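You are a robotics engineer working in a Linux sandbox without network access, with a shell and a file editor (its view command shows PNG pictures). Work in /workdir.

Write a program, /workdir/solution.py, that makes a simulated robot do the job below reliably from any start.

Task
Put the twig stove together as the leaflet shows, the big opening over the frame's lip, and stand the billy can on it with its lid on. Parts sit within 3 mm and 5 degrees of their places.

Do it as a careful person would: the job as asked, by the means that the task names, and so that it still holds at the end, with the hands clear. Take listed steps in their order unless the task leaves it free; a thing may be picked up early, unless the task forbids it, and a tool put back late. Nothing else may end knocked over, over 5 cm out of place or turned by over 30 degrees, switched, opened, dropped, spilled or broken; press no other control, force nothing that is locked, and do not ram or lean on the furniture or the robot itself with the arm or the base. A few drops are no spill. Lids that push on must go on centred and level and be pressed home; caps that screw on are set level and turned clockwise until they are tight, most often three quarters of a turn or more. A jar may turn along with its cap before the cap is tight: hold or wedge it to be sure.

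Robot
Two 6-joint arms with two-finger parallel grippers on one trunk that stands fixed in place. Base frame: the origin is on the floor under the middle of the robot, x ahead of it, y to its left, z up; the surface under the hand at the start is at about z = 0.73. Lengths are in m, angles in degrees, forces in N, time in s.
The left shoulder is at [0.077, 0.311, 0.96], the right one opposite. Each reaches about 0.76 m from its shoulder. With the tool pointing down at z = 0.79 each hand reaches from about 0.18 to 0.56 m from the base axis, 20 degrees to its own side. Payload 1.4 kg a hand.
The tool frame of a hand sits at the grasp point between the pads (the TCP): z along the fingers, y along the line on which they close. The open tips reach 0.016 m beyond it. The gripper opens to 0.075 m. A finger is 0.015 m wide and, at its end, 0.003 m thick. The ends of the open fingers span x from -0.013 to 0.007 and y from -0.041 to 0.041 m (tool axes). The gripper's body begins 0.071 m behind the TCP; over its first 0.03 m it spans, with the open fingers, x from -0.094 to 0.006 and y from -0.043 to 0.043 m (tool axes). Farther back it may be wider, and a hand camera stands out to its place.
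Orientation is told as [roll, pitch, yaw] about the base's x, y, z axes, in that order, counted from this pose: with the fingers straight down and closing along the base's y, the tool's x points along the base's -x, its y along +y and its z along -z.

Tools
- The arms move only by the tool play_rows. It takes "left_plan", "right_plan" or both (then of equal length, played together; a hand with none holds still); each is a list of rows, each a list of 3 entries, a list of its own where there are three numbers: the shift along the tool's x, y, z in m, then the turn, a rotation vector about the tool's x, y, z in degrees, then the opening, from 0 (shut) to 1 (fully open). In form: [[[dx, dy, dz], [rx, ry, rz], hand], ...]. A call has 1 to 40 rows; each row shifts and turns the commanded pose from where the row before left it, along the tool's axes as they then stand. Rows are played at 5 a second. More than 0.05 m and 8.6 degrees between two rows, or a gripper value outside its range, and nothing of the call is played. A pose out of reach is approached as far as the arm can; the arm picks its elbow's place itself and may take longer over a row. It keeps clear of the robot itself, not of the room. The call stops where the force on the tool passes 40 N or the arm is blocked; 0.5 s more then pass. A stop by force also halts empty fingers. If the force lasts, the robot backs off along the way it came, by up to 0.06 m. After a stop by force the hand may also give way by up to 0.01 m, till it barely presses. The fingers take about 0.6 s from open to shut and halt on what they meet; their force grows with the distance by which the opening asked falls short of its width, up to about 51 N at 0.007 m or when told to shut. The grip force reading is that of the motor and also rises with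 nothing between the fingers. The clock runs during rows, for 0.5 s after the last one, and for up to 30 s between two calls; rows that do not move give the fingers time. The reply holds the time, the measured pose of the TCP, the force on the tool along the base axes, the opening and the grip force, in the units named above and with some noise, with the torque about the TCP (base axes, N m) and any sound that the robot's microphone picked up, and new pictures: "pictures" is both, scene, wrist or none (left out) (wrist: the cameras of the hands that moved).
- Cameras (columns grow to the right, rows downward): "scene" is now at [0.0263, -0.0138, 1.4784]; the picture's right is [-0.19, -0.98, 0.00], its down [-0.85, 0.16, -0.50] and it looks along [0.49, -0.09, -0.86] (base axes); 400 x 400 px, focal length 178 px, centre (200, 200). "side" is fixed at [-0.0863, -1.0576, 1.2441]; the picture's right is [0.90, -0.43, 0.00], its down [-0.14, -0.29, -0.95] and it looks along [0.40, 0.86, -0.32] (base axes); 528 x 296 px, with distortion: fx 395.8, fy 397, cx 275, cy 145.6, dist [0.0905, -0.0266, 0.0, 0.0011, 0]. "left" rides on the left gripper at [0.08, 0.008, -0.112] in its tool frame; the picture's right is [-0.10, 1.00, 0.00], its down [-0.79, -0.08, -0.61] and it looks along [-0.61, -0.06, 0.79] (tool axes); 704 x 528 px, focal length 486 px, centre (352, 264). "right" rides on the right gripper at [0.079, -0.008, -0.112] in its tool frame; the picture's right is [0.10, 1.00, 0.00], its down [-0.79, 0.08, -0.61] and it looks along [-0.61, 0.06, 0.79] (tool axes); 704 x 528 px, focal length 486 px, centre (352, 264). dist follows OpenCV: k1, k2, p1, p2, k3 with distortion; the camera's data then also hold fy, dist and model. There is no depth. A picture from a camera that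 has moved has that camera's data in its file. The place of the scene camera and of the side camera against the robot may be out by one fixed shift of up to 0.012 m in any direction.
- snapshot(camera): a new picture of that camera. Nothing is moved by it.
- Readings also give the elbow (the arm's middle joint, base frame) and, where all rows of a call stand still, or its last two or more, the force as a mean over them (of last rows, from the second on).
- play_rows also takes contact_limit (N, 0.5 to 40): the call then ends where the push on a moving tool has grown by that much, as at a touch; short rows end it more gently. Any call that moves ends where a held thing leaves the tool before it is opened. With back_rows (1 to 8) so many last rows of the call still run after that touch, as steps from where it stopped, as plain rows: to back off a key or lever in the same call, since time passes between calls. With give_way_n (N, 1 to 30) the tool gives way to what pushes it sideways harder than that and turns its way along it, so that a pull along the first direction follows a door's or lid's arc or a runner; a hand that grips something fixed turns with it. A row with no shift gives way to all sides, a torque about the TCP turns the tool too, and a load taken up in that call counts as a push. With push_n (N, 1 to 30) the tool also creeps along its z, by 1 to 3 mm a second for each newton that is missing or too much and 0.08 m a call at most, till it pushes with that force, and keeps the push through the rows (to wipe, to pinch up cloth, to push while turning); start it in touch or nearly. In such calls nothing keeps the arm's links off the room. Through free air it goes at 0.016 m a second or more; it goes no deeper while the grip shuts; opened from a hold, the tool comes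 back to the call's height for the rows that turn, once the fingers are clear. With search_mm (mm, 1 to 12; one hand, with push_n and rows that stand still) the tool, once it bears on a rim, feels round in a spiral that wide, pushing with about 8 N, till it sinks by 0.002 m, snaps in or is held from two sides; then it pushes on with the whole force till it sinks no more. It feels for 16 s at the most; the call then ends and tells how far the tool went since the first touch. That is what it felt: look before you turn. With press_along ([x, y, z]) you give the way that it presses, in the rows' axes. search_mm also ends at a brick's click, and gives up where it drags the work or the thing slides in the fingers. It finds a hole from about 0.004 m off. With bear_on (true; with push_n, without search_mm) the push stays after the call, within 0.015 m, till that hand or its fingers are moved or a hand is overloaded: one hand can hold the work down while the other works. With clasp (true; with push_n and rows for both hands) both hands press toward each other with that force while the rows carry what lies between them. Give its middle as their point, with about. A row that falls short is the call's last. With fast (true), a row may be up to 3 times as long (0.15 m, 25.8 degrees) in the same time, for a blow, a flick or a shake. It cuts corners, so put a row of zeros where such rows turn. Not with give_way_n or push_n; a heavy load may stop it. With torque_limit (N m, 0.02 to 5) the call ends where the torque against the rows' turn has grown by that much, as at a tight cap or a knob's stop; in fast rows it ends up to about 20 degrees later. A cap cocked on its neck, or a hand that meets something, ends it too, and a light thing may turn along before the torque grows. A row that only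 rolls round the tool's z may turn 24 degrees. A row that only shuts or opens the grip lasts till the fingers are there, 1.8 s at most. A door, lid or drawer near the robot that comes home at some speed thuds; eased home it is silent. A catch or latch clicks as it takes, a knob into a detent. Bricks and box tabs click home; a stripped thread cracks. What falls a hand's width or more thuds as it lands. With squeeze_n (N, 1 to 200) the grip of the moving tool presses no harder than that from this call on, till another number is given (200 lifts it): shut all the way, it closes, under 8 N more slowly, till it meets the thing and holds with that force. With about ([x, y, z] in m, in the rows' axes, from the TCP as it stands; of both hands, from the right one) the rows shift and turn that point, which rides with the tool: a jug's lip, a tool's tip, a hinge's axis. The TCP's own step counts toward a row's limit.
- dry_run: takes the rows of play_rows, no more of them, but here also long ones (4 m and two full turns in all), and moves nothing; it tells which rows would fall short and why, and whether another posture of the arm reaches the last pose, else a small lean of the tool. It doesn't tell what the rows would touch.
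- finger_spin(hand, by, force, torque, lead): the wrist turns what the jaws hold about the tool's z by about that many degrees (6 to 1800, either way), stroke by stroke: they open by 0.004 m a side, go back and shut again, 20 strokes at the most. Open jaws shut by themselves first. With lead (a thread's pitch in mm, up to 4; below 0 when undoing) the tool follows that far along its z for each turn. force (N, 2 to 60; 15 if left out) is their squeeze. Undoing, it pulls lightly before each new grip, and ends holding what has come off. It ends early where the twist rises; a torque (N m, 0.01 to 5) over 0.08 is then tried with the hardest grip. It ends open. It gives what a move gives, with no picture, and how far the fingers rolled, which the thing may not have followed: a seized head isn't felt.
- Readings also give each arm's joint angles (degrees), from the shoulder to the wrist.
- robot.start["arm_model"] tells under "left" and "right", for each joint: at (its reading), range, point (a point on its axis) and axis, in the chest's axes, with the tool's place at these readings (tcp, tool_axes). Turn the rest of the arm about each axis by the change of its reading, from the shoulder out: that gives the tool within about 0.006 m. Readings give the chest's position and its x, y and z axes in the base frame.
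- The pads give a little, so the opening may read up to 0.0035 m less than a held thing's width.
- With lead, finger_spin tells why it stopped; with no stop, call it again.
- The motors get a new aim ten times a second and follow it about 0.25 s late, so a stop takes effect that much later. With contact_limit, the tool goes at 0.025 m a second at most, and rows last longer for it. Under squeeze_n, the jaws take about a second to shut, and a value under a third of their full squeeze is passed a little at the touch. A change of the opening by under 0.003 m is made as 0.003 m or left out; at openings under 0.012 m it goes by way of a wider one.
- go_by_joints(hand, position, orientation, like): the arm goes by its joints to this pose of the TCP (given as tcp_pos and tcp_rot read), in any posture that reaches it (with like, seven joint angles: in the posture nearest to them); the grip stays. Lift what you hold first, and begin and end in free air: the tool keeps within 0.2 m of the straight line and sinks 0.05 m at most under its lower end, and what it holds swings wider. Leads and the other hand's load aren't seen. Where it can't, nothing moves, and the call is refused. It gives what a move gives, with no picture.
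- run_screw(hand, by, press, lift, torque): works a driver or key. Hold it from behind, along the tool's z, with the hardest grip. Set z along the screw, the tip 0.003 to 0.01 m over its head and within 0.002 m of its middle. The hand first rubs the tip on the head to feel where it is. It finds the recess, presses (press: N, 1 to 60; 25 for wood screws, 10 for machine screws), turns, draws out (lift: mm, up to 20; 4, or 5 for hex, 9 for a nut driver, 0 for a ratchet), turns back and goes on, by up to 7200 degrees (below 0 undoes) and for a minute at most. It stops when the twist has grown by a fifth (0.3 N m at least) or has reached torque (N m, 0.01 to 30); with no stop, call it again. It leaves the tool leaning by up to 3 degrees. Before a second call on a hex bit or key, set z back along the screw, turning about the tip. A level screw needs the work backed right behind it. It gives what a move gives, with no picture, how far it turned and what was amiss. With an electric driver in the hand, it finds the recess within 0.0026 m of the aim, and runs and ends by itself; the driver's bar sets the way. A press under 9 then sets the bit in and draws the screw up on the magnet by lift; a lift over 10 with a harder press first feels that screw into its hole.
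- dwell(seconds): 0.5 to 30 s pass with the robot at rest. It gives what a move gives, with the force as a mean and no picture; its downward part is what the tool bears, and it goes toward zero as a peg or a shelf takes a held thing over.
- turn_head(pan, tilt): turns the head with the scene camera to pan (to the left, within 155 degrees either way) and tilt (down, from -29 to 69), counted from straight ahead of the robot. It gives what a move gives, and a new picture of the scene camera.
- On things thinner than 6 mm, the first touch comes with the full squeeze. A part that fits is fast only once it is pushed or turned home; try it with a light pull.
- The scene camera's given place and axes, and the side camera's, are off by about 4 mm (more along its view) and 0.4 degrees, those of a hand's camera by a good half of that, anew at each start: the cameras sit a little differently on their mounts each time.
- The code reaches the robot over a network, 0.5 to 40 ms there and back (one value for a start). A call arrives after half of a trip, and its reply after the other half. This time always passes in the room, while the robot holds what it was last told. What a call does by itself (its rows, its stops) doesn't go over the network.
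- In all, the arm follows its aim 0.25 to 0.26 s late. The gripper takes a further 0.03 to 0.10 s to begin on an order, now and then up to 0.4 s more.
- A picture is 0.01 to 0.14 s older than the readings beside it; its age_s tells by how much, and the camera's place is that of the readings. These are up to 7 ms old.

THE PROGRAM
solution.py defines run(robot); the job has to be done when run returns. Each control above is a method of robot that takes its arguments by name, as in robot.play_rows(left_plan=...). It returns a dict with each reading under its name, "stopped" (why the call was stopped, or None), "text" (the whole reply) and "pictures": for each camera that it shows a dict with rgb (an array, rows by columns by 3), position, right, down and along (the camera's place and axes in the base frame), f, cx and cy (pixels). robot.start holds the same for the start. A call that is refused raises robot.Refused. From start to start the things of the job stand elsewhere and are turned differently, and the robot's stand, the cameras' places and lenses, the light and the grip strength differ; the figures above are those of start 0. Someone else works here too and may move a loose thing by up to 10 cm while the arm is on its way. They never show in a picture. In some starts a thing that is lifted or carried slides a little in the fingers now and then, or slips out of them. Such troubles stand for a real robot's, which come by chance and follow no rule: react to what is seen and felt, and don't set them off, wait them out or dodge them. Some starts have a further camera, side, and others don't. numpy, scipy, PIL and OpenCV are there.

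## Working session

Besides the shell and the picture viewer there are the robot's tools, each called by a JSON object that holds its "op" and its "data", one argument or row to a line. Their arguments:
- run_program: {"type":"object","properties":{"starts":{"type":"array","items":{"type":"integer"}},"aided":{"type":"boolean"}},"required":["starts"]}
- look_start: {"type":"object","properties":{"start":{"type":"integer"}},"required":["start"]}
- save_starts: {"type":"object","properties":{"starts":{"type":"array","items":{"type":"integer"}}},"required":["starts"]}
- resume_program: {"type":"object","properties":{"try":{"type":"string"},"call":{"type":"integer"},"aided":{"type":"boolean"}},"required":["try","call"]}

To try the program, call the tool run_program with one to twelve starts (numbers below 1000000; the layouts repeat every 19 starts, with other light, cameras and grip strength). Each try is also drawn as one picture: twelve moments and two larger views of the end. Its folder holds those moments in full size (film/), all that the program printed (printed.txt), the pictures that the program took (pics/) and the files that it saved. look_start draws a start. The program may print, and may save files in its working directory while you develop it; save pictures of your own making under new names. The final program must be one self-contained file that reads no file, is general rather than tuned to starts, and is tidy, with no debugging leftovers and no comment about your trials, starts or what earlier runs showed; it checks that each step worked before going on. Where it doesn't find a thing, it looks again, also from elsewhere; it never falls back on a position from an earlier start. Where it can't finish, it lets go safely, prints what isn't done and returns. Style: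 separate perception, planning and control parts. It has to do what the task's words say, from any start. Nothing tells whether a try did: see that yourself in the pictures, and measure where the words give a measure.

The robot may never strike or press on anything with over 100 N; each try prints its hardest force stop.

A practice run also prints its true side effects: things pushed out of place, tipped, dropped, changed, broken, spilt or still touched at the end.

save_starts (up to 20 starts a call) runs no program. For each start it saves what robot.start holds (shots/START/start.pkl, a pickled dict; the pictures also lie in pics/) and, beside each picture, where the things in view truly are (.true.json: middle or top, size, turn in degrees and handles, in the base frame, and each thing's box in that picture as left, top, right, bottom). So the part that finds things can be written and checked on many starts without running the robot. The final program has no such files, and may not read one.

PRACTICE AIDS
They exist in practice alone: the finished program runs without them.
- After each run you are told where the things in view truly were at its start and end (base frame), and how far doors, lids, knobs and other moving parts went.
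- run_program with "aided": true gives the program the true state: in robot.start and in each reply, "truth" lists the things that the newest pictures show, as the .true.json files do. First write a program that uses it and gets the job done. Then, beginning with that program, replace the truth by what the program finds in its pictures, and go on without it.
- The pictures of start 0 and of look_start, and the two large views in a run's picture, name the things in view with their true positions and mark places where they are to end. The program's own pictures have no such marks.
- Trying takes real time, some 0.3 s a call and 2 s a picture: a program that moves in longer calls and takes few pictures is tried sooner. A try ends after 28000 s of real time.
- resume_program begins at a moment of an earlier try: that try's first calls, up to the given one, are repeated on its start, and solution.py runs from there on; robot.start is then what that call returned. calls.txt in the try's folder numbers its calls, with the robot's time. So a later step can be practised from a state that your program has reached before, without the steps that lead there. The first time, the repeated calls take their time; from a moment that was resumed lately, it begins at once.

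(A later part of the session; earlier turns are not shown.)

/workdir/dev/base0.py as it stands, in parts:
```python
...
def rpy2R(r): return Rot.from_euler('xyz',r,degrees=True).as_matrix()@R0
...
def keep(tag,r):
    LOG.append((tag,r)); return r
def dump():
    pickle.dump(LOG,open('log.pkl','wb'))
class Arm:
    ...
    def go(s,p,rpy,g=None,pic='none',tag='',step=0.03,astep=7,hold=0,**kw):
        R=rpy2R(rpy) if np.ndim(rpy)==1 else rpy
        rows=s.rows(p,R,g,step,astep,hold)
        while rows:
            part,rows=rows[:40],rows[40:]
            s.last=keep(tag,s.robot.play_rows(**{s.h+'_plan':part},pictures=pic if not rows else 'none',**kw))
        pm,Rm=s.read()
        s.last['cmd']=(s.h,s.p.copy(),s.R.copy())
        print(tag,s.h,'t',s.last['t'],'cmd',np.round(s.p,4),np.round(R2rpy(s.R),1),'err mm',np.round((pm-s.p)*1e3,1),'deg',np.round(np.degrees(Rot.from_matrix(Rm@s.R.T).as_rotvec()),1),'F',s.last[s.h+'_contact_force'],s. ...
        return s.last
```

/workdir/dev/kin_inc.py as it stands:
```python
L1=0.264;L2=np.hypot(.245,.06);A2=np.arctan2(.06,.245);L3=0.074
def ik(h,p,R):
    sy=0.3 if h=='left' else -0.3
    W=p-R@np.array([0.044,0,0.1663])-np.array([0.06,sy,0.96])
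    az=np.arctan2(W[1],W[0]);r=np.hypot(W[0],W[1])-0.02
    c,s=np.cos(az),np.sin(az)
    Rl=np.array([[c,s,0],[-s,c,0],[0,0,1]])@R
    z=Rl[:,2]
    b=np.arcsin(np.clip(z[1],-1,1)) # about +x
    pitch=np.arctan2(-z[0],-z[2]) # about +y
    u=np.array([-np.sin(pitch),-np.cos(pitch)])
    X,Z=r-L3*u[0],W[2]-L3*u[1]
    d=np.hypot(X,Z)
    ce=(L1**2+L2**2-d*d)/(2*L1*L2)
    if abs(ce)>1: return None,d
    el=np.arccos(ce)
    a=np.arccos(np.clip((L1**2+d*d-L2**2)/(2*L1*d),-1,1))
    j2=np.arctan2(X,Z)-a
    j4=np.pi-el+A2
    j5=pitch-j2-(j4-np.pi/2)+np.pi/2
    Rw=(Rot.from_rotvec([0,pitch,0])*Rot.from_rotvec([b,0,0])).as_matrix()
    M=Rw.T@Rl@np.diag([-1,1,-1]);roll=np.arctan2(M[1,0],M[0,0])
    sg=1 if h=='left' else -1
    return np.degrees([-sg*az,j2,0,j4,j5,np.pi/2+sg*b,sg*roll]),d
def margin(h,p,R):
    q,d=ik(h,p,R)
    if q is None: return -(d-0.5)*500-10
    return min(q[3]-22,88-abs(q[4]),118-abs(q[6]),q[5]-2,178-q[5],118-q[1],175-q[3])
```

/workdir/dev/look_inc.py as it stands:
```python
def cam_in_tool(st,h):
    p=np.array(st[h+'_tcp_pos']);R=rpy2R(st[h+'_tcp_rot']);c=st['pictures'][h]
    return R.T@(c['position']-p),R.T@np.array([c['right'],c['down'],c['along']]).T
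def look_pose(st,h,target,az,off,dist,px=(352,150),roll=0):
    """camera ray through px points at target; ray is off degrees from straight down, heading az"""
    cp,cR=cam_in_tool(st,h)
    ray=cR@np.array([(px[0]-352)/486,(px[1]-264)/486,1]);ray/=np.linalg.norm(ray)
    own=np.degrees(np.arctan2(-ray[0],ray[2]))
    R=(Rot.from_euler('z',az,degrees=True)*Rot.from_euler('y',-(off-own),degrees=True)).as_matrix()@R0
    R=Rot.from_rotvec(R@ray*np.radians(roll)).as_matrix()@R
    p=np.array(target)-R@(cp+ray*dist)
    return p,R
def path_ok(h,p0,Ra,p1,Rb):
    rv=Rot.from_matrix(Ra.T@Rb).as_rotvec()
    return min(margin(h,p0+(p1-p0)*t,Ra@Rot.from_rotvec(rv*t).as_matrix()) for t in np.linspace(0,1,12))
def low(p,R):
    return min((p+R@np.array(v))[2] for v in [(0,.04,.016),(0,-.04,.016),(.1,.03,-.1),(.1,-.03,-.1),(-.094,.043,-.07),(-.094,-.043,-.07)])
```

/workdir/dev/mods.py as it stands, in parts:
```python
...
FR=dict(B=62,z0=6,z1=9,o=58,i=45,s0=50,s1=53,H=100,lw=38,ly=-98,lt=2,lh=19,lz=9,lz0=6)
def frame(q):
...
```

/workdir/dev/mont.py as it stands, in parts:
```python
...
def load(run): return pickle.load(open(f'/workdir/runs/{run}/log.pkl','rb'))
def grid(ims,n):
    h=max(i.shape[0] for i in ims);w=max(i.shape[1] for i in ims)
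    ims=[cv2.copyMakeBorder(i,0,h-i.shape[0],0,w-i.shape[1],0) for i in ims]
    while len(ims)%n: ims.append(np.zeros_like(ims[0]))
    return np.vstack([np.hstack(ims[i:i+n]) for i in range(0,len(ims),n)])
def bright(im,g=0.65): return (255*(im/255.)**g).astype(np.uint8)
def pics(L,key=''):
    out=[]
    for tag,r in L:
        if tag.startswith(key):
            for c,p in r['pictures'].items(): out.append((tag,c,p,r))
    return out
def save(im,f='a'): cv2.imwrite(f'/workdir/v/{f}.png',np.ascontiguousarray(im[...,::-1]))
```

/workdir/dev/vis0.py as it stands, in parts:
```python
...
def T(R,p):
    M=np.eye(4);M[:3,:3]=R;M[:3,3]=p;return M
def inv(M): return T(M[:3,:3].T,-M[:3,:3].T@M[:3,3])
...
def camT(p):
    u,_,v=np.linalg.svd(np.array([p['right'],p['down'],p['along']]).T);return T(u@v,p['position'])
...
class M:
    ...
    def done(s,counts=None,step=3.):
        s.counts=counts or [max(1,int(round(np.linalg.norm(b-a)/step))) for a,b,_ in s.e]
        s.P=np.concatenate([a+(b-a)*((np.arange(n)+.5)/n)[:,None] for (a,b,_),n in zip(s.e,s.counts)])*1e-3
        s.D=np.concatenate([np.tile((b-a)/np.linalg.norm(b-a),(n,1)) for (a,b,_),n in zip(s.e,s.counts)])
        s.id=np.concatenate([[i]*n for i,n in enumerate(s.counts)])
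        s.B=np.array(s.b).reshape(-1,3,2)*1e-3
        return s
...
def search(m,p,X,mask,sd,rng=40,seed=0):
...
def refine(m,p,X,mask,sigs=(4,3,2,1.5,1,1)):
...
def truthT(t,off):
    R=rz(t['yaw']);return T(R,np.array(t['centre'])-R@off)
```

View /workdir/v/a.png

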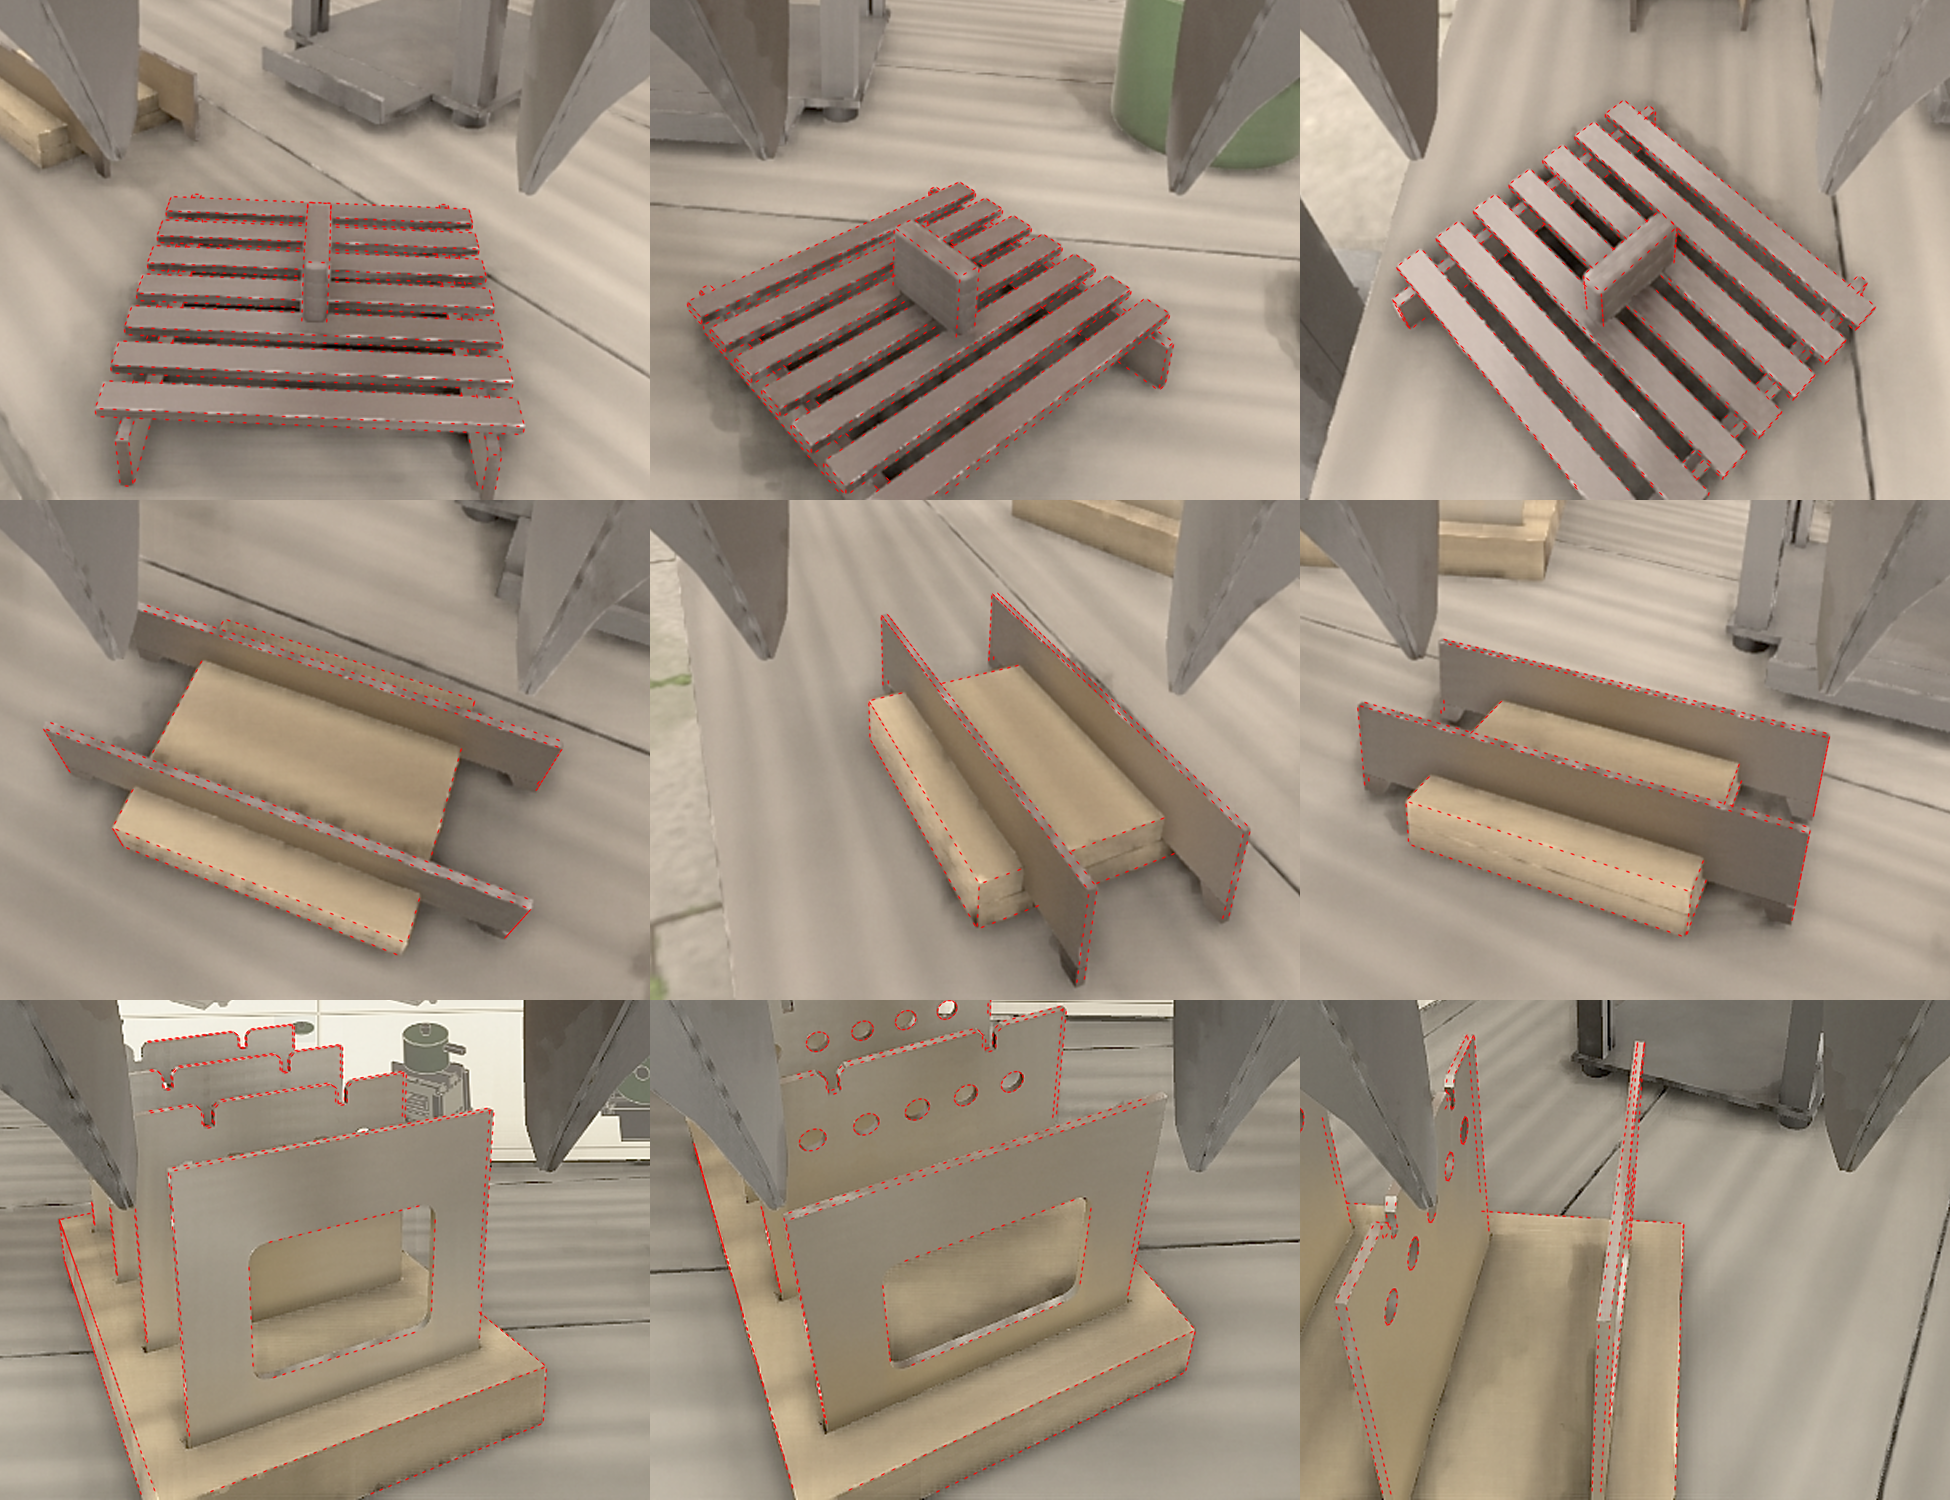

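```bash
cd /workdir
cat > dev/e4.py <<'E'
def run(robot):
    st=robot.start
    A={h:Arm(robot,h) for h in('left','right')}
    a=A['left']
    try:
        A['right'].go([0.30,-0.35,0.95],[0,0,0])
        a.go([0.40,0.25,0.97],[0,-15,0])
        p=np.array([0.46,0.0,0.90]);r=[0,-15,-10]
        a.go(p,r,pic='wrist',tag='s',hold=1)
        for g in(0.6,0.3,0.1,0.0): a.go(p,r,g=g,pic='wrist',tag='g',hold=3)
        for ax in range(3):
            e=np.eye(3)[ax]*1e-3
            for k in(2,4,6,8,10,12,10,8,6,4,2,0,-2,-4):
                a.go(p+e*k,r,pic='wrist',tag=f'ax{ax} {k}')
            a.go(p,r,tag='back')
        keep('dwell',robot.dwell(seconds=5))
        rng=np.random.default_rng(0)
        for k in range(80):
            s=rng.choice([.3,1,2])
            a.go(p+rng.normal(size=3)*.004*s,np.array(r)+rng.normal(size=3)*s*.7,tag='rnd')
    finally: dump()
E
cat dev/base0.py dev/kin_inc.py dev/look_inc.py dev/e4.py | sed "s/^        print(tag,s.h/        0 and print(tag,s.h/" > solution.py
```

```text
(no output)
```

{"op": "run_program", "data": {
  "starts": [14],
  "aided": true
}}

```text
start 14: the program ran to its end; ended at 114 s after 133 calls; force stops 0; side effects: none; picture: runs/006_start14/film.png
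truly, at the start (base frame, m): stove frame middle [0.499, -0.038, 0.78], turned -87.0 degrees; fire grate middle [0.325, -0.148, 0.749], turned 137.0 degrees; feed plate middle [0.465, 0.185, 0.786], turned -67.0 degrees; vent plate middle [0.512, 0.204, 0.786], turned -67.0 degrees; vent plate middle [0.558, 0.223, 0.786], turned -67.0 degrees; vent plate middle [0.604, 0.243, 0.786], turned -67.0 degrees; pot bar middle [0.315, 0.027, 0.747], turned -86.0 degrees; pot bar middle [0.357, 0.03, 0.747], turned -86.0 degrees; billy can middle [0.519, -0.188, 0.764], turned -154.0 degrees; billy lid middle [0.343, -0.303, 0.745], turned -123.0 degrees; bar rest middle [0.336, 0.029, 0.738], turned -86.0 degrees; flower head middle [0.307, 0.475, 0.738], turned -86.0 degrees; flower head middle [0.307, 0.41, 0.738], turned -95.0 degrees; flower head middle [0.37, 0.475, 0.738], turned 93.0 degrees; flower head middle [0.37, 0.41, 0.738], turned -86.0 degrees; flower head middle [0.433, 0.475, 0.738], turned -95.0 degrees
truly, at the end (base frame, m): stove frame middle [0.499, -0.038, 0.78], turned -87.0 degrees; fire grate middle [0.325, -0.148, 0.749], turned 137.0 degrees; feed plate middle [0.465, 0.185, 0.786], turned -67.0 degrees; vent plate middle [0.512, 0.204, 0.786], turned -67.0 degrees; vent plate middle [0.558, 0.223, 0.786], turned -67.0 degrees; vent plate middle [0.604, 0.243, 0.786], turned -67.0 degrees; pot bar middle [0.315, 0.027, 0.747], turned -86.0 degrees; pot bar middle [0.357, 0.03, 0.747], turned -86.0 degrees; billy can middle [0.519, -0.188, 0.764], turned -154.0 degrees; billy lid middle [0.343, -0.303, 0.745], turned -123.0 degrees; bar rest middle [0.336, 0.029, 0.738], turned -86.0 degrees; plate holder middle [0.537, 0.215, 0.741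], turned -67.0 degrees; stove leaflet middle [0.788, 0.107, 0.863], turned -96.0 degrees; drier end middle [0.542, 0.392, 0.828], turned -90.0 degrees; flower head middle [0.433, 0.41, 0.738], turned 93.0 degrees; flower head middle [0.37, 0.41, 0.738], turned -86.0 degrees
```

```bash
cd /workdir/dev; cat > t4.py <<'E'
from mods import *;from mont import *;from kin import ik
from base0 import rpy2R
L=load('006_start14')
P=pics(L,'g');save(grid([bright(p['rgb']) for t,c,p,r in [P[1],P[3]]],2))
FR.update(z0=8,z1=12,o=59,i=45,s0=50.6,s1=53.4,lw=39,lt=3,lh=19.5,lz=10,lz0=8)
m=frame(FR).done()
mask=np.ones((528,704),np.uint8);cv2.fillPoly(mask,[np.array([(330,175),(400,175),(560,400),(704,400),(704,528),(0,528),(0,400),(140,400)])],0)
X=None
for t,r in L:
    if not t.startswith('ax'): continue
    h,pc,Rc=r['cmd'];pm=np.array(r['left_tcp_pos']);Rm=rpy2R(r['left_tcp_rot'])
    p=r['pictures']['left']
    W=truthT([t for t in r['truth'] if t['name']=='stove frame'][0],[0,-.018,.05])
    if X is None:
        X=inv(camT(p))@W;HC=inv(T(Rm,pm))@camT(p);p0=pm
        for k in range(2): X=search(m,p,X,mask,[.008,.008,.006,.03,.03,.04],seed=k)
    else: X=inv(camT(p))@last@X;X=search(m,p,X,mask,[.002,.002,.002,.005,.005,.005])
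    X,q=refine(m,p,X,mask);last=camT(p)
    H=W@inv(X)@inv(HC);Hm=camT(p)@inv(HC)
    print(t.ljust(7),'read',np.round((pm-p0)*1e3,1),'qerr',np.round((ik(h,pm,Rm)[0]-ik(h,pc,Rc)[0])[[0,1,3,4,5,6]],2),'true-read',np.round((H[:3,3]-pm)*1e3,1),np.round(np.degrees(Rot.from_matrix(H[:3,:3]@Hm[:3,:3].T).as_rotvec()),2),round(q,2))
E
python3 t4.py
```

```text
ax0 2   read [0. 0. 0.] qerr [-0.22 -0.08 -0.68  0.36 -0.37 -0.07] true-read [  3.5   7.3 -11.9] [-0.    1.19  2.57] 0.8
ax0 4   read [ 2.  -1.2  0.1] qerr [-0.1   0.1  -1.04  0.46 -0.29  0.04] true-read [ 3.6  7.  -5.1] [0.01 1.28 2.51] 0.91
ax0 6   read [ 3.9 -1.3  0.3] qerr [-0.08  0.14 -1.17  0.56 -0.27  0.16] true-read [ 3.1  6.2 -5. ] [0.03 1.26 2.45] 0.89
ax0 8   read [ 5.5 -2.2  1. ] qerr [ 0.03  0.35 -1.73  0.93 -0.24  0.27] true-read [ 3.   6.1 -5.3] [0.03 1.28 2.4 ] 0.9
ax0 10  read [ 7.  -2.9  1.2] qerr [ 0.13  0.44 -1.95  1.05 -0.24  0.26] true-read [ 3.2  5.7 -5.1] [0.05 1.28 2.41] 0.9
ax0 12  read [ 9.3 -2.5  0.9] qerr [ 0.07  0.47 -1.95  1.02 -0.26  0.21] true-read [ 3.   5.8 -4.8] [0.06 1.28 2.38] 0.9
ax0 10  read [ 6.3 -2.  -6.6] qerr [ 0.12  1.29 -1.83  1.   -0.21  0.07] true-read [ 3.5  7.1 -6. ] [0.11 1.42 2.49] 0.91
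ax0 8   read [  4.3   0.2 -11. ] qerr [-0.07  1.5  -1.24  0.76 -0.2  -0.05] true-read [ 3.4  6.6 -5.9] [0.2  1.51 2.5 ] 0.89
ax0 6   read [  3.1  -0.1 -11. ] qerr [-0.11  1.58 -1.36  0.66 -0.28 -0.2 ] true-read [ 3.8  7.5 -6.1] [0.1  1.48 2.58] 0.91
ax0 4   read [  1.5   0.7 -11.1] qerr [-0.18  1.55 -1.27  0.63 -0.21 -0.27] true-read [ 3.8  7.8 -6.1] [0.08 1.43 2.6 ] 0.89
ax0 2   read [ -0.5   1.3 -10.9] qerr [-0.27  1.28 -0.81  0.39 -0.3  -0.26] true-read [ 4.1  8.2 -6.1] [0.11 1.42 2.66] 0.91
ax0 0   read [ -2.6   1.4 -11.9] qerr [-0.29  1.32 -0.66  0.28 -0.34 -0.27] true-read [ 4.2  8.2 -6.1] [0.12 1.44 2.65] 0.91
ax0 -2  read [ -4.2   1.4 -10.6] qerr [-0.3   1.33 -0.95  0.48 -0.31 -0.29] true-read [ 4.2  8.3 -6.2] [0.1  1.38 2.64] 0.89
ax0 -4  read [ -7.3   1.5 -10.2] qerr [-0.25  1.1  -0.61  0.47 -0.34 -0.23] true-read [ 4.2  8.1 -6. ] [0.17 1.48 2.67] 0.9
ax1 2   read [-4.1  1.4 -5.3] qerr [-0.01  0.16  0.04 -0.   -0.29  0.11] true-read [ 3.3  6.4 -5.7] [0.11 1.4  2.48] 0.89
ax1 4   read [-4.7  3.1 -9. ] qerr [ 0.08  0.76 -0.26  0.19 -0.17  0.26] true-read [ 2.7  5.9 -6.1] [0.06 1.48 2.43] 0.87
ax1 6   read [-4.3  4.1 -9.4] qerr [ 0.14  1.26 -1.08  0.61 -0.23  0.22] true-read [ 2.7  5.7 -5.7] [0.05 1.34 2.37] 0.88
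ax1 8   read [ -4.5   5.4 -10.3] qerr [ 0.23  1.55 -1.41  0.79 -0.16  0.33] true-read [ 2.5  5.9 -5.7] [0.1  1.44 2.43] 0.88
ax1 10  read [-4.3  8.5 -9.5] qerr [ 0.13  1.21 -0.96  0.58 -0.13  0.22] true-read [ 2.5  6.  -5.7] [0.14 1.48 2.42] 0.87
ax1 12  read [ -4.4  10.9 -10.2] qerr [ 0.13  1.13 -0.65  0.38 -0.06  0.13] true-read [ 2.4  5.7 -5.7] [0.07 1.45 2.39] 0.88
ax1 10  read [ -4.5  10.7 -10.5] qerr [-0.03  0.69  0.21 -0.06 -0.1  -0.03] true-read [ 2.5  5.9 -5.3] [0.03 1.39 2.4 ] 0.89
ax1 8   read [-3.8  8.7 -7.5] qerr [-0.08  0.25  0.37 -0.23 -0.12 -0.13] true-read [ 3.2  6.9 -5.3] [0.02 1.27 2.47] 0.89
ax1 6   read [-2.1  6.1 -1.6] qerr [-0.15 -0.25 -0.02 -0.16 -0.2  -0.29] true-read [ 4.1  7.6 -4.8] [0.04 1.33 2.6 ] 0.89
ax1 4   read [-1.2  4.8  0.9] qerr [-0.28 -0.41 -0.27  0.02 -0.21 -0.34] true-read [ 4.2  8.1 -5. ] [-0.    1.27  2.6 ] 0.91
ax1 2   read [-1.8  3.8  0.9] qerr [-0.34 -0.69  0.24 -0.11 -0.24 -0.3 ] true-read [ 4.6  8.  -4.9] [0.03 1.3  2.61] 0.91
ax1 0   read [-2.   1.6  1.3] qerr [-0.32 -0.94  0.61 -0.37 -0.28 -0.3 ] true-read [ 4.6  8.2 -5.2] [0.06 1.31 2.62] 0.91
ax1 -2  read [-2.2 -1.   0.9] qerr [-0.27 -0.72  0.3  -0.18 -0.31 -0.23] true-read [ 4.4  8.3 -5.3] [-0.01  1.26  2.63] 0.91
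ax1 -4  read [-1.3 -3.3 -0.1] qerr [-0.3  -0.39 -0.08 -0.14 -0.32 -0.27] true-read [ 4.3  8.2 -5.4] [0.04 1.3  2.64] 0.88
ax2 2   read [-2.8 -0.8 -4.2] qerr [-0.07  0.44 -0.27 -0.07 -0.26  0.04] true-read [ 3.6  7.4 -5.7] [0.01 1.36 2.53] 0.9
ax2 4   read [-3.3 -1.3 -0.6] qerr [-0.    0.23 -0.24 -0.04 -0.31 -0.01] true-read [ 4.2  7.7 -5.8] [0.1  1.37 2.62] 0.92
ax2 6   read [-3.5 -0.4 -0.1] qerr [-0.07  0.25  0.05 -0.13 -0.33 -0.05] true-read [ 3.6  7.3 -5.8] [0.08 1.31 2.57] 0.88
ax2 8   read [-2.9 -1.1  4.6] qerr [-0.05 -0.03 -0.01 -0.22 -0.3   0.02] true-read [ 4.1  7.4 -5.3] [0.03 1.34 2.59] 0.9
ax2 10  read [-2.5 -1.9  9.8] qerr [ 0.    0.14 -1.04  0.43 -0.29  0.04] true-read [ 4.   7.8 -5. ] [-0.02  1.26  2.63] 0.92
ax2 12  read [-2.8 -0.9 10.7] qerr [-0.07 -0.34  0.1  -0.25 -0.31 -0.03] true-read [ 3.8  7.1 -5.4] [0.   1.24 2.55] 0.9
ax2 10  read [-2.4 -1.  10.2] qerr [-0.09 -0.06 -0.78  0.34 -0.31 -0.05] true-read [ 3.7  7.  -5.4] [0.04 1.29 2.53] 0.9
ax2 8   read [-3.5  0.1  4.9] qerr [-0.1   0.13 -0.42  0.37 -0.27  0.01] true-read [ 3.6  6.8 -5.8] [0.1  1.4  2.55] 0.88
ax2 6   read [-2.9 -0.7  3.8] qerr [-0.07  0.19 -0.7   0.39 -0.26  0.02] true-read [ 3.7  7.1 -5.4] [0.11 1.38 2.55] 0.91
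ax2 4   read [-3.9  0.1 -1.4] qerr [-0.08  0.27 -0.16  0.2  -0.28 -0.04] true-read [ 3.7  6.9 -5.2] [0.17 1.37 2.58] 0.88
ax2 2   read [-2.9 -0.3 -1.2] qerr [-0.11  0.43 -0.93  0.6  -0.27  0.  ] true-read [ 3.3  7.  -5.7] [0.11 1.41 2.54] 0.89
ax2 0   read [-3.  -0.7 -4.5] qerr [-0.06  0.43 -0.63  0.3  -0.26  0.05] true-read [ 3.7  7.2 -5.7] [0.09 1.39 2.52] 0.89
ax2 -2  read [-2.5 -1.2 -5.3] qerr [-0.04  0.61 -1.24  0.64 -0.21  0.06] true-read [ 3.8  7.3 -5.7] [0.04 1.42 2.56] 0.9
ax2 -4  read [-3.5 -0.5 -9.6] qerr [-0.06  0.71 -0.93  0.62 -0.32 -0.02] true-read [ 3.7  7.4 -6. ] [0.06 1.37 2.55] 0.88
```

View /workdir/v/a.png

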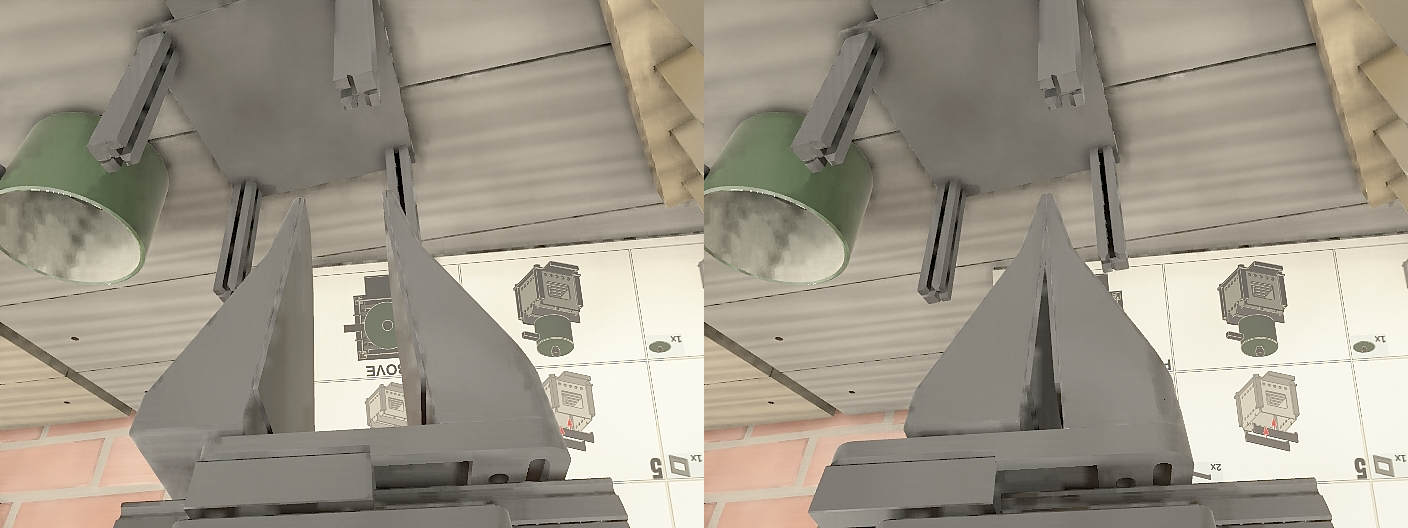

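```bash
cd /workdir/dev; cat > t5.py <<'E'
from mods import *;from mont import *;from kin import ik
from base0 import rpy2R
L=load('006_start14');q0=None
for k,(t,r) in enumerate(L[2:75]):
    if 'cmd' in r: h,pc,Rc=r['cmd']
    pm=np.array(r['left_tcp_pos']);Rm=rpy2R(r['left_tcp_rot'])
    q=ik(h,pm,Rm)[0][[0,1,3,4,5,6]];qc=ik(h,pc,Rc)[0][[0,1,3,4,5,6]]
    if q0 is None: q0=qc;print(q0)
    if k<22 or k>33: print(t.ljust(7),r['t'],'err',np.round((pm-pc)*1e3,1),'qc',np.round(qc-q0,1)[:4],'q',np.round(q-q0,1)[:4],r['left_contact_force'])
E
python3 t5.py
```

```text
[36.8979 53.2059 44.6672 68.6875 96.7242 26.1048]
s       7.4 err [1.3 0.7 4.6] qc [0. 0. 0. 0.] q [-0.3 -0.7  0.2 -0.2] [-0.3, 0.6, 0.0]
g       9.0 err [1.3 0.7 4.5] qc [0. 0. 0. 0.] q [-0.3 -0.7  0.2 -0.2] [-1.1, 0.4, 1.0]
g       10.6 err [1.3 0.7 4.5] qc [0. 0. 0. 0.] q [-0.3 -0.7  0.2 -0.2] [-1.1, 0.6, 0.3]
g       12.1 err [1.3 0.7 4.4] qc [0. 0. 0. 0.] q [-0.3 -0.7  0.3 -0.3] [-1.7, 1.7, -0.1]
g       13.6 err [1.3 0.6 4.4] qc [0. 0. 0. 0.] q [-0.3 -0.6  0.2 -0.2] [-0.5, 1.7, 0.0]
ax0 2   14.4 err [1.4 0.1 3.8] qc [-0.1  0.7 -1.2  0.6] q [-0.4  0.6 -1.9  0.9] [-1.3, 1.4, -1.5]
ax0 4   15.1 err [ 1.4 -1.1  3.9] qc [-0.3  1.4 -2.6  1.1] q [-0.4  1.5 -3.6  1.6] [-1.9, 0.3, -0.6]
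ax0 6   15.9 err [ 1.3 -1.2  4.1] qc [-0.4  2.1 -3.9  1.8] q [-0.5  2.3 -5.1  2.3] [-2.2, 1.8, -0.9]
ax0 8   16.6 err [ 0.9 -2.1  4.8] qc [-0.5  2.9 -5.4  2.4] q [-0.5  3.2 -7.1  3.3] [-1.7, 1.6, -0.6]
ax0 10  17.4 err [ 0.4 -2.8  5. ] qc [-0.7  3.7 -6.9  3.1] q [-0.6  4.1 -8.8  4.2] [-1.7, 1.3, -0.4]
ax0 12  18.1 err [ 0.7 -2.4  4.7] qc [-0.8  4.6 -8.5  3.9] q [ -0.7   5.  -10.5   4.9] [-2.6, 1.5, -0.7]
ax0 10  18.9 err [-0.3 -1.9 -2.8] qc [-0.7  3.7 -6.9  3.1] q [-0.6  5.  -8.7  4.1] [2.3, -1.6, 1.4]
ax0 8   19.6 err [-0.3  0.3 -7.2] qc [-0.5  2.9 -5.4  2.4] q [-0.6  4.4 -6.6  3.2] [1.9, -1.4, 0.3]
ax0 6   20.4 err [ 0.5  0.  -7.2] qc [-0.4  2.1 -3.9  1.8] q [-0.5  3.7 -5.3  2.4] [1.3, -0.5, 0.0]
ax0 4   21.1 err [ 0.9  0.8 -7.3] qc [-0.3  1.4 -2.6  1.1] q [-0.5  2.9 -3.8  1.8] [1.7, -1.3, 0.0]
ax0 2   21.9 err [ 0.9  1.4 -7.1] qc [-0.1  0.7 -1.2  0.6] q [-0.4  2.  -2.1  0.9] [2.3, -0.7, 0.3]
ax0 0   22.6 err [ 0.8  1.5 -8.1] qc [0. 0. 0. 0.] q [-0.3  1.3 -0.7  0.3] [2.4, -1.6, 0.5]
ax0 -2  23.4 err [ 1.2  1.5 -6.8] qc [ 0.1 -0.7  1.2 -0.5] q [-0.2  0.7  0.3 -0.1] [2.7, -1.7, 0.9]
ax0 -4  24.1 err [ 0.1  1.6 -6.4] qc [ 0.3 -1.3  2.4 -1. ] q [ 0.  -0.2  1.7 -0.6] [2.8, -1.0, 0.2]
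back    24.9 err [-1.2  0.4 -2.2] qc [0. 0. 0. 0.] q [-0.  -0.   0.5 -0.2] [-2.3, 1.5, -1.4]
ax1 2   25.6 err [-0.7 -0.5 -1.5] qc [-0.2 -0.5  0.9 -0.4] q [-0.2 -0.3  1.  -0.5] [0.9, -0.9, 0.7]
ax1 4   26.3 err [-1.3 -0.8 -5.2] qc [-0.4 -1.   1.8 -0.9] q [-0.3 -0.2  1.6 -0.7] [0.7, -0.9, 0.7]
back    36.1 err [ 1.  -1.2  0.3] qc [0. 0. 0. 0.] q [-0.1  0.6 -1.2  0.5] [0.3, -0.4, 1.3]
ax2 2   36.8 err [ 0.6 -0.7 -2.4] qc [ 0.   0.1 -0.6  0.5] q [-0.1  0.5 -0.9  0.5] [0.9, -0.3, -0.3]
ax2 4   37.6 err [ 0.1 -1.2 -0.8] qc [ 0.   0.2 -1.3  1.1] q [-0.   0.4 -1.5  1. ] [-0.2, -0.7, -0.2]
ax2 6   38.3 err [-0.1 -0.3 -2.3] qc [ 0.   0.3 -1.9  1.6] q [-0.1  0.6 -1.9  1.5] [-1.1, 0.4, -0.8]
ax2 8   39.1 err [ 0.5 -1.   0.4] qc [ 0.   0.4 -2.6  2.2] q [-0.   0.4 -2.6  2. ] [-0.5, 0.8, 0.1]
ax2 10  39.8 err [ 0.9 -1.8  3.6] qc [ 0.   0.6 -3.3  2.8] q [ 0.   0.7 -4.4  3.2] [-2.0, 1.1, -1.6]
ax2 12  40.6 err [ 0.6 -0.8  2.5] qc [ 0.   0.7 -4.1  3.4] q [-0.1  0.4 -4.   3.1] [-1.4, 1.7, 0.0]
ax2 10  41.3 err [ 1.  -0.9  4. ] qc [ 0.   0.6 -3.3  2.8] q [-0.1  0.5 -4.1  3.1] [0.5, -0.7, 0.4]
ax2 8   42.1 err [-0.1  0.2  0.7] qc [ 0.   0.4 -2.6  2.2] q [-0.1  0.6 -3.   2.6] [1.1, -0.2, 0.3]
ax2 6   42.8 err [ 0.5 -0.6  1.6] qc [ 0.   0.3 -1.9  1.6] q [-0.1  0.5 -2.6  2. ] [1.1, -0.6, 0.6]
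ax2 4   43.6 err [-0.5  0.2 -1.6] qc [ 0.   0.2 -1.3  1.1] q [-0.1  0.5 -1.4  1.3] [-1.0, 1.6, 0.1]
ax2 2   44.3 err [ 0.5 -0.2  0.6] qc [ 0.   0.1 -0.6  0.5] q [-0.1  0.5 -1.6  1.1] [2.3, -1.2, 0.2]
ax2 0   45.1 err [ 0.4 -0.6 -0.7] qc [0. 0. 0. 0.] q [-0.1  0.4 -0.6  0.3] [1.1, -0.9, 1.3]
ax2 -2  45.8 err [ 0.9 -1.1  0.5] qc [ 0.  -0.1  0.6 -0.5] q [-0.   0.5 -0.6  0.1] [0.0, -0.5, 0.3]
ax2 -4  46.6 err [-0.1 -0.4 -1.8] qc [ 0.  -0.2  1.2 -1. ] q [-0.1  0.6  0.3 -0.4] [0.8, -0.4, 0.8]
back    47.3 err [-0.3  0.3 -4.3] qc [0. 0. 0. 0.] q [-0.1  0.6 -0.2  0.1] [-1.9, 1.4, -0.7]
dwell   52.8 err [ 0.   0.2 -3.8] qc [0. 0. 0. 0.] q [-0.1  0.6 -0.3  0.1] [-1.2, 0.7, -1.3]
rnd     53.6 err [ 0.2 -2.5 -6.7] qc [-0.7 -1.3  2.2 -0.6] q [-0.4  0.3  0.7 -0.1] [2.1, -0.9, -0.3]
rnd     54.3 err [-0.8  0.5  5.6] qc [-0.1  1.4 -1.4 -0.3] q [-0.1  0.4 -0.9 -0.3] [-2.8, 1.7, 0.3]
rnd     55.0 err [ 0.1  1.3 -6.7] qc [ 0.5 -0.6  1.7 -0.7] q [ 0.3  0.3  1.3 -0.5] [2.6, -2.9, 0.1]
rnd     55.7 err [-0.9 -1.7 -3.1] qc [-0.1 -0.1  0.4 -0.1] q [ 0.   0.3  0.3 -0.1] [1.0, -0.9, 0.7]
rnd     56.5 err [ 0.8  0.3 -6.3] qc [ 0.2 -1.5  2.5 -1.5] q [ 0.1 -0.3  1.8 -1.2] [0.5, -0.7, 0.6]
rnd     57.2 err [ 0.5 -1.2  6.1] qc [-0.7  0.2 -0.9  0.2] q [-0.6 -0.2 -1.5  0.6] [0.3, -0.6, -0.1]
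rnd     57.9 err [-1.   1.7 -9.9] qc [-0.1 -2.2  2.8 -0.2] q [-0.2 -1.1  2.9 -0.1] [2.4, -1.2, 0.4]
rnd     58.9 err [-0.8 -2.5  5.8] qc [-0.9  1.5 -4.5  3.4] q [-0.6  0.8 -4.4  3.3] [-2.6, 2.7, -1.1]
rnd     59.6 err [4.6 3.3 5.8] qc [  0.6   9.  -17.8   9.9] q [  0.    9.1 -19.4  10.6] [-2.8, 2.2, -1.0]
rnd     60.5 err [ 0.3  1.6 -6.3] qc [ 1.5 -0.1  2.4 -1.5] q [ 1.2  1.1  1.4 -0.8] [2.6, -2.3, 1.1]
rnd     61.2 err [-0.1  1.  -4.9] qc [-2.8 -0.4 -0.3 -0.7] q [-2.8  0.1 -0.1 -0.9] [-0.3, 0.1, -0.9]
rnd     62.0 err [2.7 1.9 9. ] qc [-0.5  2.1 -7.2  3.5] q [-0.9  0.7 -6.4  2.8] [-2.6, 2.3, -0.8]
rnd     62.7 err [-0.6 -1.3  6.1] qc [-1.2  1.8 -2.  -1.7] q [-1.1  1.2 -2.1 -1.5] [0.4, -0.1, -0.7]
rnd     63.5 err [ 0.6 -0.3  5.3] qc [ -1.4   5.1 -12.1   8.5] q [ -1.4   4.4 -11.9   8.3] [-0.1, -0.1, 0.6]
rnd     64.3 err [ -0.7   4.5 -10.2] qc [ 0.2  0.3 -0.6  0.5] q [-0.4  1.4 -0.5  0.7] [2.0, -1.9, -0.4]
rnd     65.0 err [-1.5  2.4 -7.8] qc [ 2.2  0.3 -1.5  1.7] q [1.9 0.4 0.1 0.9] [0.6, 0.1, 0.8]
rnd     65.7 err [-1.8  0.6 -6.3] qc [ 0.1 -1.7  2.5 -1.3] q [ 0.2 -1.   2.7 -1.2] [0.6, -0.1, -0.1]
rnd     66.5 err [-1.2 -1.   2. ] qc [ 0.2 -0.1  0.  -0. ] q [ 0.3 -0.9  1.1 -0.7] [1.9, -1.1, -0.3]
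rnd     67.3 err [-0.5 -1.4  4.9] qc [-0.5  0.6 -1.8  1.3] q [-0.3 -0.6 -0.7  0.6] [0.7, -0.4, -0.4]
rnd     68.0 err [2.6 1.2 6.6] qc [ 0.1 -0.   0.5 -0.5] q [-0.1 -0.6  0.  -0.3] [-1.9, 2.1, 0.6]
rnd     68.8 err [1.  1.4 3.4] qc [-0.1  0.4 -1.2  1. ] q [-0.2 -0.5 -0.2  0.3] [-3.0, 2.9, -1.0]
rnd     69.8 err [2.1 2.3 4.9] qc [  0.6   6.1 -12.7   7. ] q [  0.2   5.6 -12.8   7.1] [-1.5, 1.7, -1.3]
```

```bash
cd /workdir/dev; cat > t5.py <<'E'
from mods import *;from mont import *;from kin import ik
from base0 import rpy2R
L=load('006_start14');q0=None
for k,(t,r) in enumerate(L[2:72]):
    if 'cmd' in r: h,pc,Rc=r['cmd']
    pm=np.array(r['left_tcp_pos']);Rm=rpy2R(r['left_tcp_rot'])
    qi=ik(h,pm,Rm)[0][[0,1,3,4,5,6]];qc=ik(h,pc,Rc)[0][[0,1,3,4,5,6]];q=np.array(r['left_joint angles'])[[0,1,3,4,5,6]]
    if q0 is None: q0=qc
    if 3<k<20 or k>52: print(t.ljust(7),'qc',np.round(qc-q0,1),'q-qc',np.round(q-qc,1),'qi-q',np.round(qi-q,1)[1:4],r['left_moment'])
E
python3 t5.py
```

```text
g       qc [0. 0. 0. 0. 0. 0.] q-qc [-0.3 -0.5  0.  -0.1 -0.4 -0.2] qi-q [-0.1  0.2 -0.1] [-0.01, -0.04, 0.01]
ax0 2   qc [-0.1  0.7 -1.2  0.6 -0.  -0.1] q-qc [-0.2 -0.2 -0.5  0.3 -0.4 -0.1] qi-q [ 0.1 -0.2  0.1] [-0.09, 0.02, -0.01]
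ax0 4   qc [-0.3  1.4 -2.6  1.1 -0.1 -0.3] q-qc [-0.1  0.  -0.9  0.4 -0.4  0.1] qi-q [ 0.1 -0.1  0.1] [-0.02, -0.01, 0.01]
ax0 6   qc [-0.4  2.1 -3.9  1.8 -0.1 -0.4] q-qc [-0.1  0.1 -1.   0.5 -0.3  0.2] qi-q [ 0.1 -0.1  0.1] [-0.01, -0.01, -0.01]
ax0 8   qc [-0.5  2.9 -5.4  2.4 -0.1 -0.5] q-qc [ 0.   0.2 -1.3  0.7 -0.3  0.2] qi-q [ 0.1 -0.4  0.2] [-0.04, 0.01, 0.03]
ax0 10  qc [-0.7  3.7 -6.9  3.1 -0.2 -0.7] q-qc [ 0.1  0.4 -1.9  1.  -0.3  0.3] qi-q [ 0.  -0.1  0.1] [-0.02, -0.05, 0.01]
ax0 12  qc [-0.8  4.6 -8.5  3.9 -0.2 -0.8] q-qc [ 0.1  0.4 -1.7  0.9 -0.2  0.2] qi-q [ 0.  -0.2  0.1] [0.03, 0.01, 0.03]
ax0 10  qc [-0.7  3.7 -6.9  3.1 -0.2 -0.7] q-qc [ 0.1  1.2 -1.8  1.  -0.2  0.1] qi-q [ 0.1 -0.1  0. ] [0.01, 0.03, 0.03]
ax0 8   qc [-0.5  2.9 -5.4  2.4 -0.1 -0.5] q-qc [-0.1  1.5 -1.3  0.8 -0.2 -0.1] qi-q [-0.   0.1 -0. ] [-0.01, -0.01, 0.02]
ax0 6   qc [-0.4  2.1 -3.9  1.8 -0.1 -0.4] q-qc [-0.1  1.6 -1.3  0.7 -0.2 -0.1] qi-q [-0. -0.  0.] [0.02, 0.03, 0.02]
ax0 4   qc [-0.3  1.4 -2.6  1.1 -0.1 -0.3] q-qc [-0.2  1.5 -1.1  0.6 -0.3 -0.2] qi-q [ 0.  -0.2  0.1] [0.0, 0.0, 0.01]
ax0 2   qc [-0.1  0.7 -1.2  0.6 -0.  -0.1] q-qc [-0.3  1.3 -0.8  0.5 -0.3 -0.3] qi-q [-0.   0.  -0.1] [-0.02, -0.02, -0.01]
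ax0 0   qc [0. 0. 0. 0. 0. 0.] q-qc [-0.3  1.3 -0.6  0.2 -0.3 -0.2] qi-q [ 0.  -0.1  0.1] [-0.02, 0.02, -0.02]
ax0 -2  qc [ 0.1 -0.7  1.2 -0.5  0.   0.1] q-qc [-0.3  1.3 -1.   0.5 -0.4 -0.3] qi-q [-0.   0.  -0.1] [0.01, 0.02, 0.0]
ax0 -4  qc [ 0.3 -1.3  2.4 -1.   0.1  0.3] q-qc [-0.3  1.1 -0.6  0.4 -0.4 -0.3] qi-q [0. 0. 0.] [0.0, 0.01, -0.01]
back    qc [0. 0. 0. 0. 0. 0.] q-qc [-0.1 -0.1  0.7 -0.3 -0.3 -0. ] qi-q [ 0.1 -0.2  0.1] [0.03, -0.02, -0.01]
rnd     qc [ 0.5 -0.6  1.7 -0.7 -0.   1.2] q-qc [-0.2  0.9 -0.3  0.2 -0.1  0.1] qi-q [ 0.  0. -0.] [0.01, 0.0, 0.0]
rnd     qc [-0.1 -0.1  0.4 -0.1 -0.  -0.1] q-qc [ 0.1  0.4 -0.2  0.  -0.1  0.4] qi-q [ 0.  0. -0.] [0.05, 0.01, -0.03]
rnd     qc [ 0.2 -1.5  2.5 -1.5 -0.5  0.1] q-qc [-0.1  1.3 -0.9  0.4 -0.1  0.1] qi-q [-0.1  0.1 -0.1] [0.01, 0.0, 0.02]
rnd     qc [-0.7  0.2 -0.9  0.2 -0.6  0.3] q-qc [ 0.1 -0.4 -0.7  0.4  0.1 -0.1] qi-q [-0.  0. -0.] [-0.01, 0.01, 0.0]
rnd     qc [-0.1 -2.2  2.8 -0.2  0.3 -0.2] q-qc [-0.2  1.1  0.2  0.1 -0.2  0.3] qi-q [ 0.  -0.1 -0. ] [0.0, 0.01, 0.01]
rnd     qc [-0.9  1.5 -4.5  3.4  0.3 -1.6] q-qc [ 0.3 -0.7  0.1 -0.2 -0.1  0.2] qi-q [-0.  -0.   0.1] [-0.01, 0.02, -0.05]
rnd     qc [  0.6   9.  -17.8   9.9  -0.1  -0.9] q-qc [-0.6 -0.2 -1.   0.4 -0.  -0.2] qi-q [ 0.3 -0.5  0.2] [-0.04, -0.04, 0.01]
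rnd     qc [ 1.5 -0.1  2.4 -1.5  2.9  2. ] q-qc [-0.3  1.4 -1.1  0.8 -0.5 -0.3] qi-q [-0.1  0.1 -0.1] [0.01, 0.03, -0.05]
rnd     qc [-2.8 -0.4 -0.3 -0.7 -3.3 -1.9] q-qc [-0.   0.5  0.1 -0.1  0.  -0.1] qi-q [-0.1  0.2 -0.1] [0.0, -0.02, 0.04]
rnd     qc [-0.5  2.1 -7.2  3.5 -1.   0.6] q-qc [-0.4 -1.5  0.9 -0.7 -0.2 -0.3] qi-q [ 0.1 -0.1  0.1] [0.02, -0.02, -0.03]
rnd     qc [-1.2  1.8 -2.  -1.7 -0.6 -3.1] q-qc [ 0.1 -0.6 -0.3  0.3 -0.3  0.1] qi-q [-0.   0.2 -0.1] [-0.01, 0.03, 0.03]
rnd     qc [ -1.4   5.1 -12.1   8.5  -2.4  -1.6] q-qc [ 0.  -0.8  0.4 -0.4 -0.1 -0.3] qi-q [ 0.1 -0.2  0.2] [0.01, -0.03, 0.0]
rnd     qc [ 0.2  0.3 -0.6  0.5  0.2  0.1] q-qc [-0.6  1.2 -0.   0.5 -0.6 -0.3] qi-q [-0.1  0.2 -0.2] [0.0, 0.04, 0.02]
rnd     qc [ 2.2  0.3 -1.5  1.7  1.5  0.8] q-qc [-0.3  0.1  1.6 -0.8 -0.6 -0.4] qi-q [-0.  0. -0.] [-0.05, 0.02, -0.01]
rnd     qc [ 0.1 -1.7  2.5 -1.3 -1.6 -0.3] q-qc [0.2 0.7 0.  0.1 0.3 0.2] qi-q [-0.1  0.2 -0.1] [0.01, 0.0, -0.03]
rnd     qc [ 0.2 -0.1  0.  -0.   1.   1.2] q-qc [ 0.1 -0.9  1.1 -0.7 -0.3 -0.1] qi-q [ 0.1 -0.  -0. ] [0.03, 0.03, 0.0]
rnd     qc [-0.5  0.6 -1.8  1.3  0.2 -1.4] q-qc [ 0.2 -1.2  1.2 -0.8  0.3  0.4] qi-q [ 0.  -0.1  0.1] [-0.01, -0.02, 0.04]
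```

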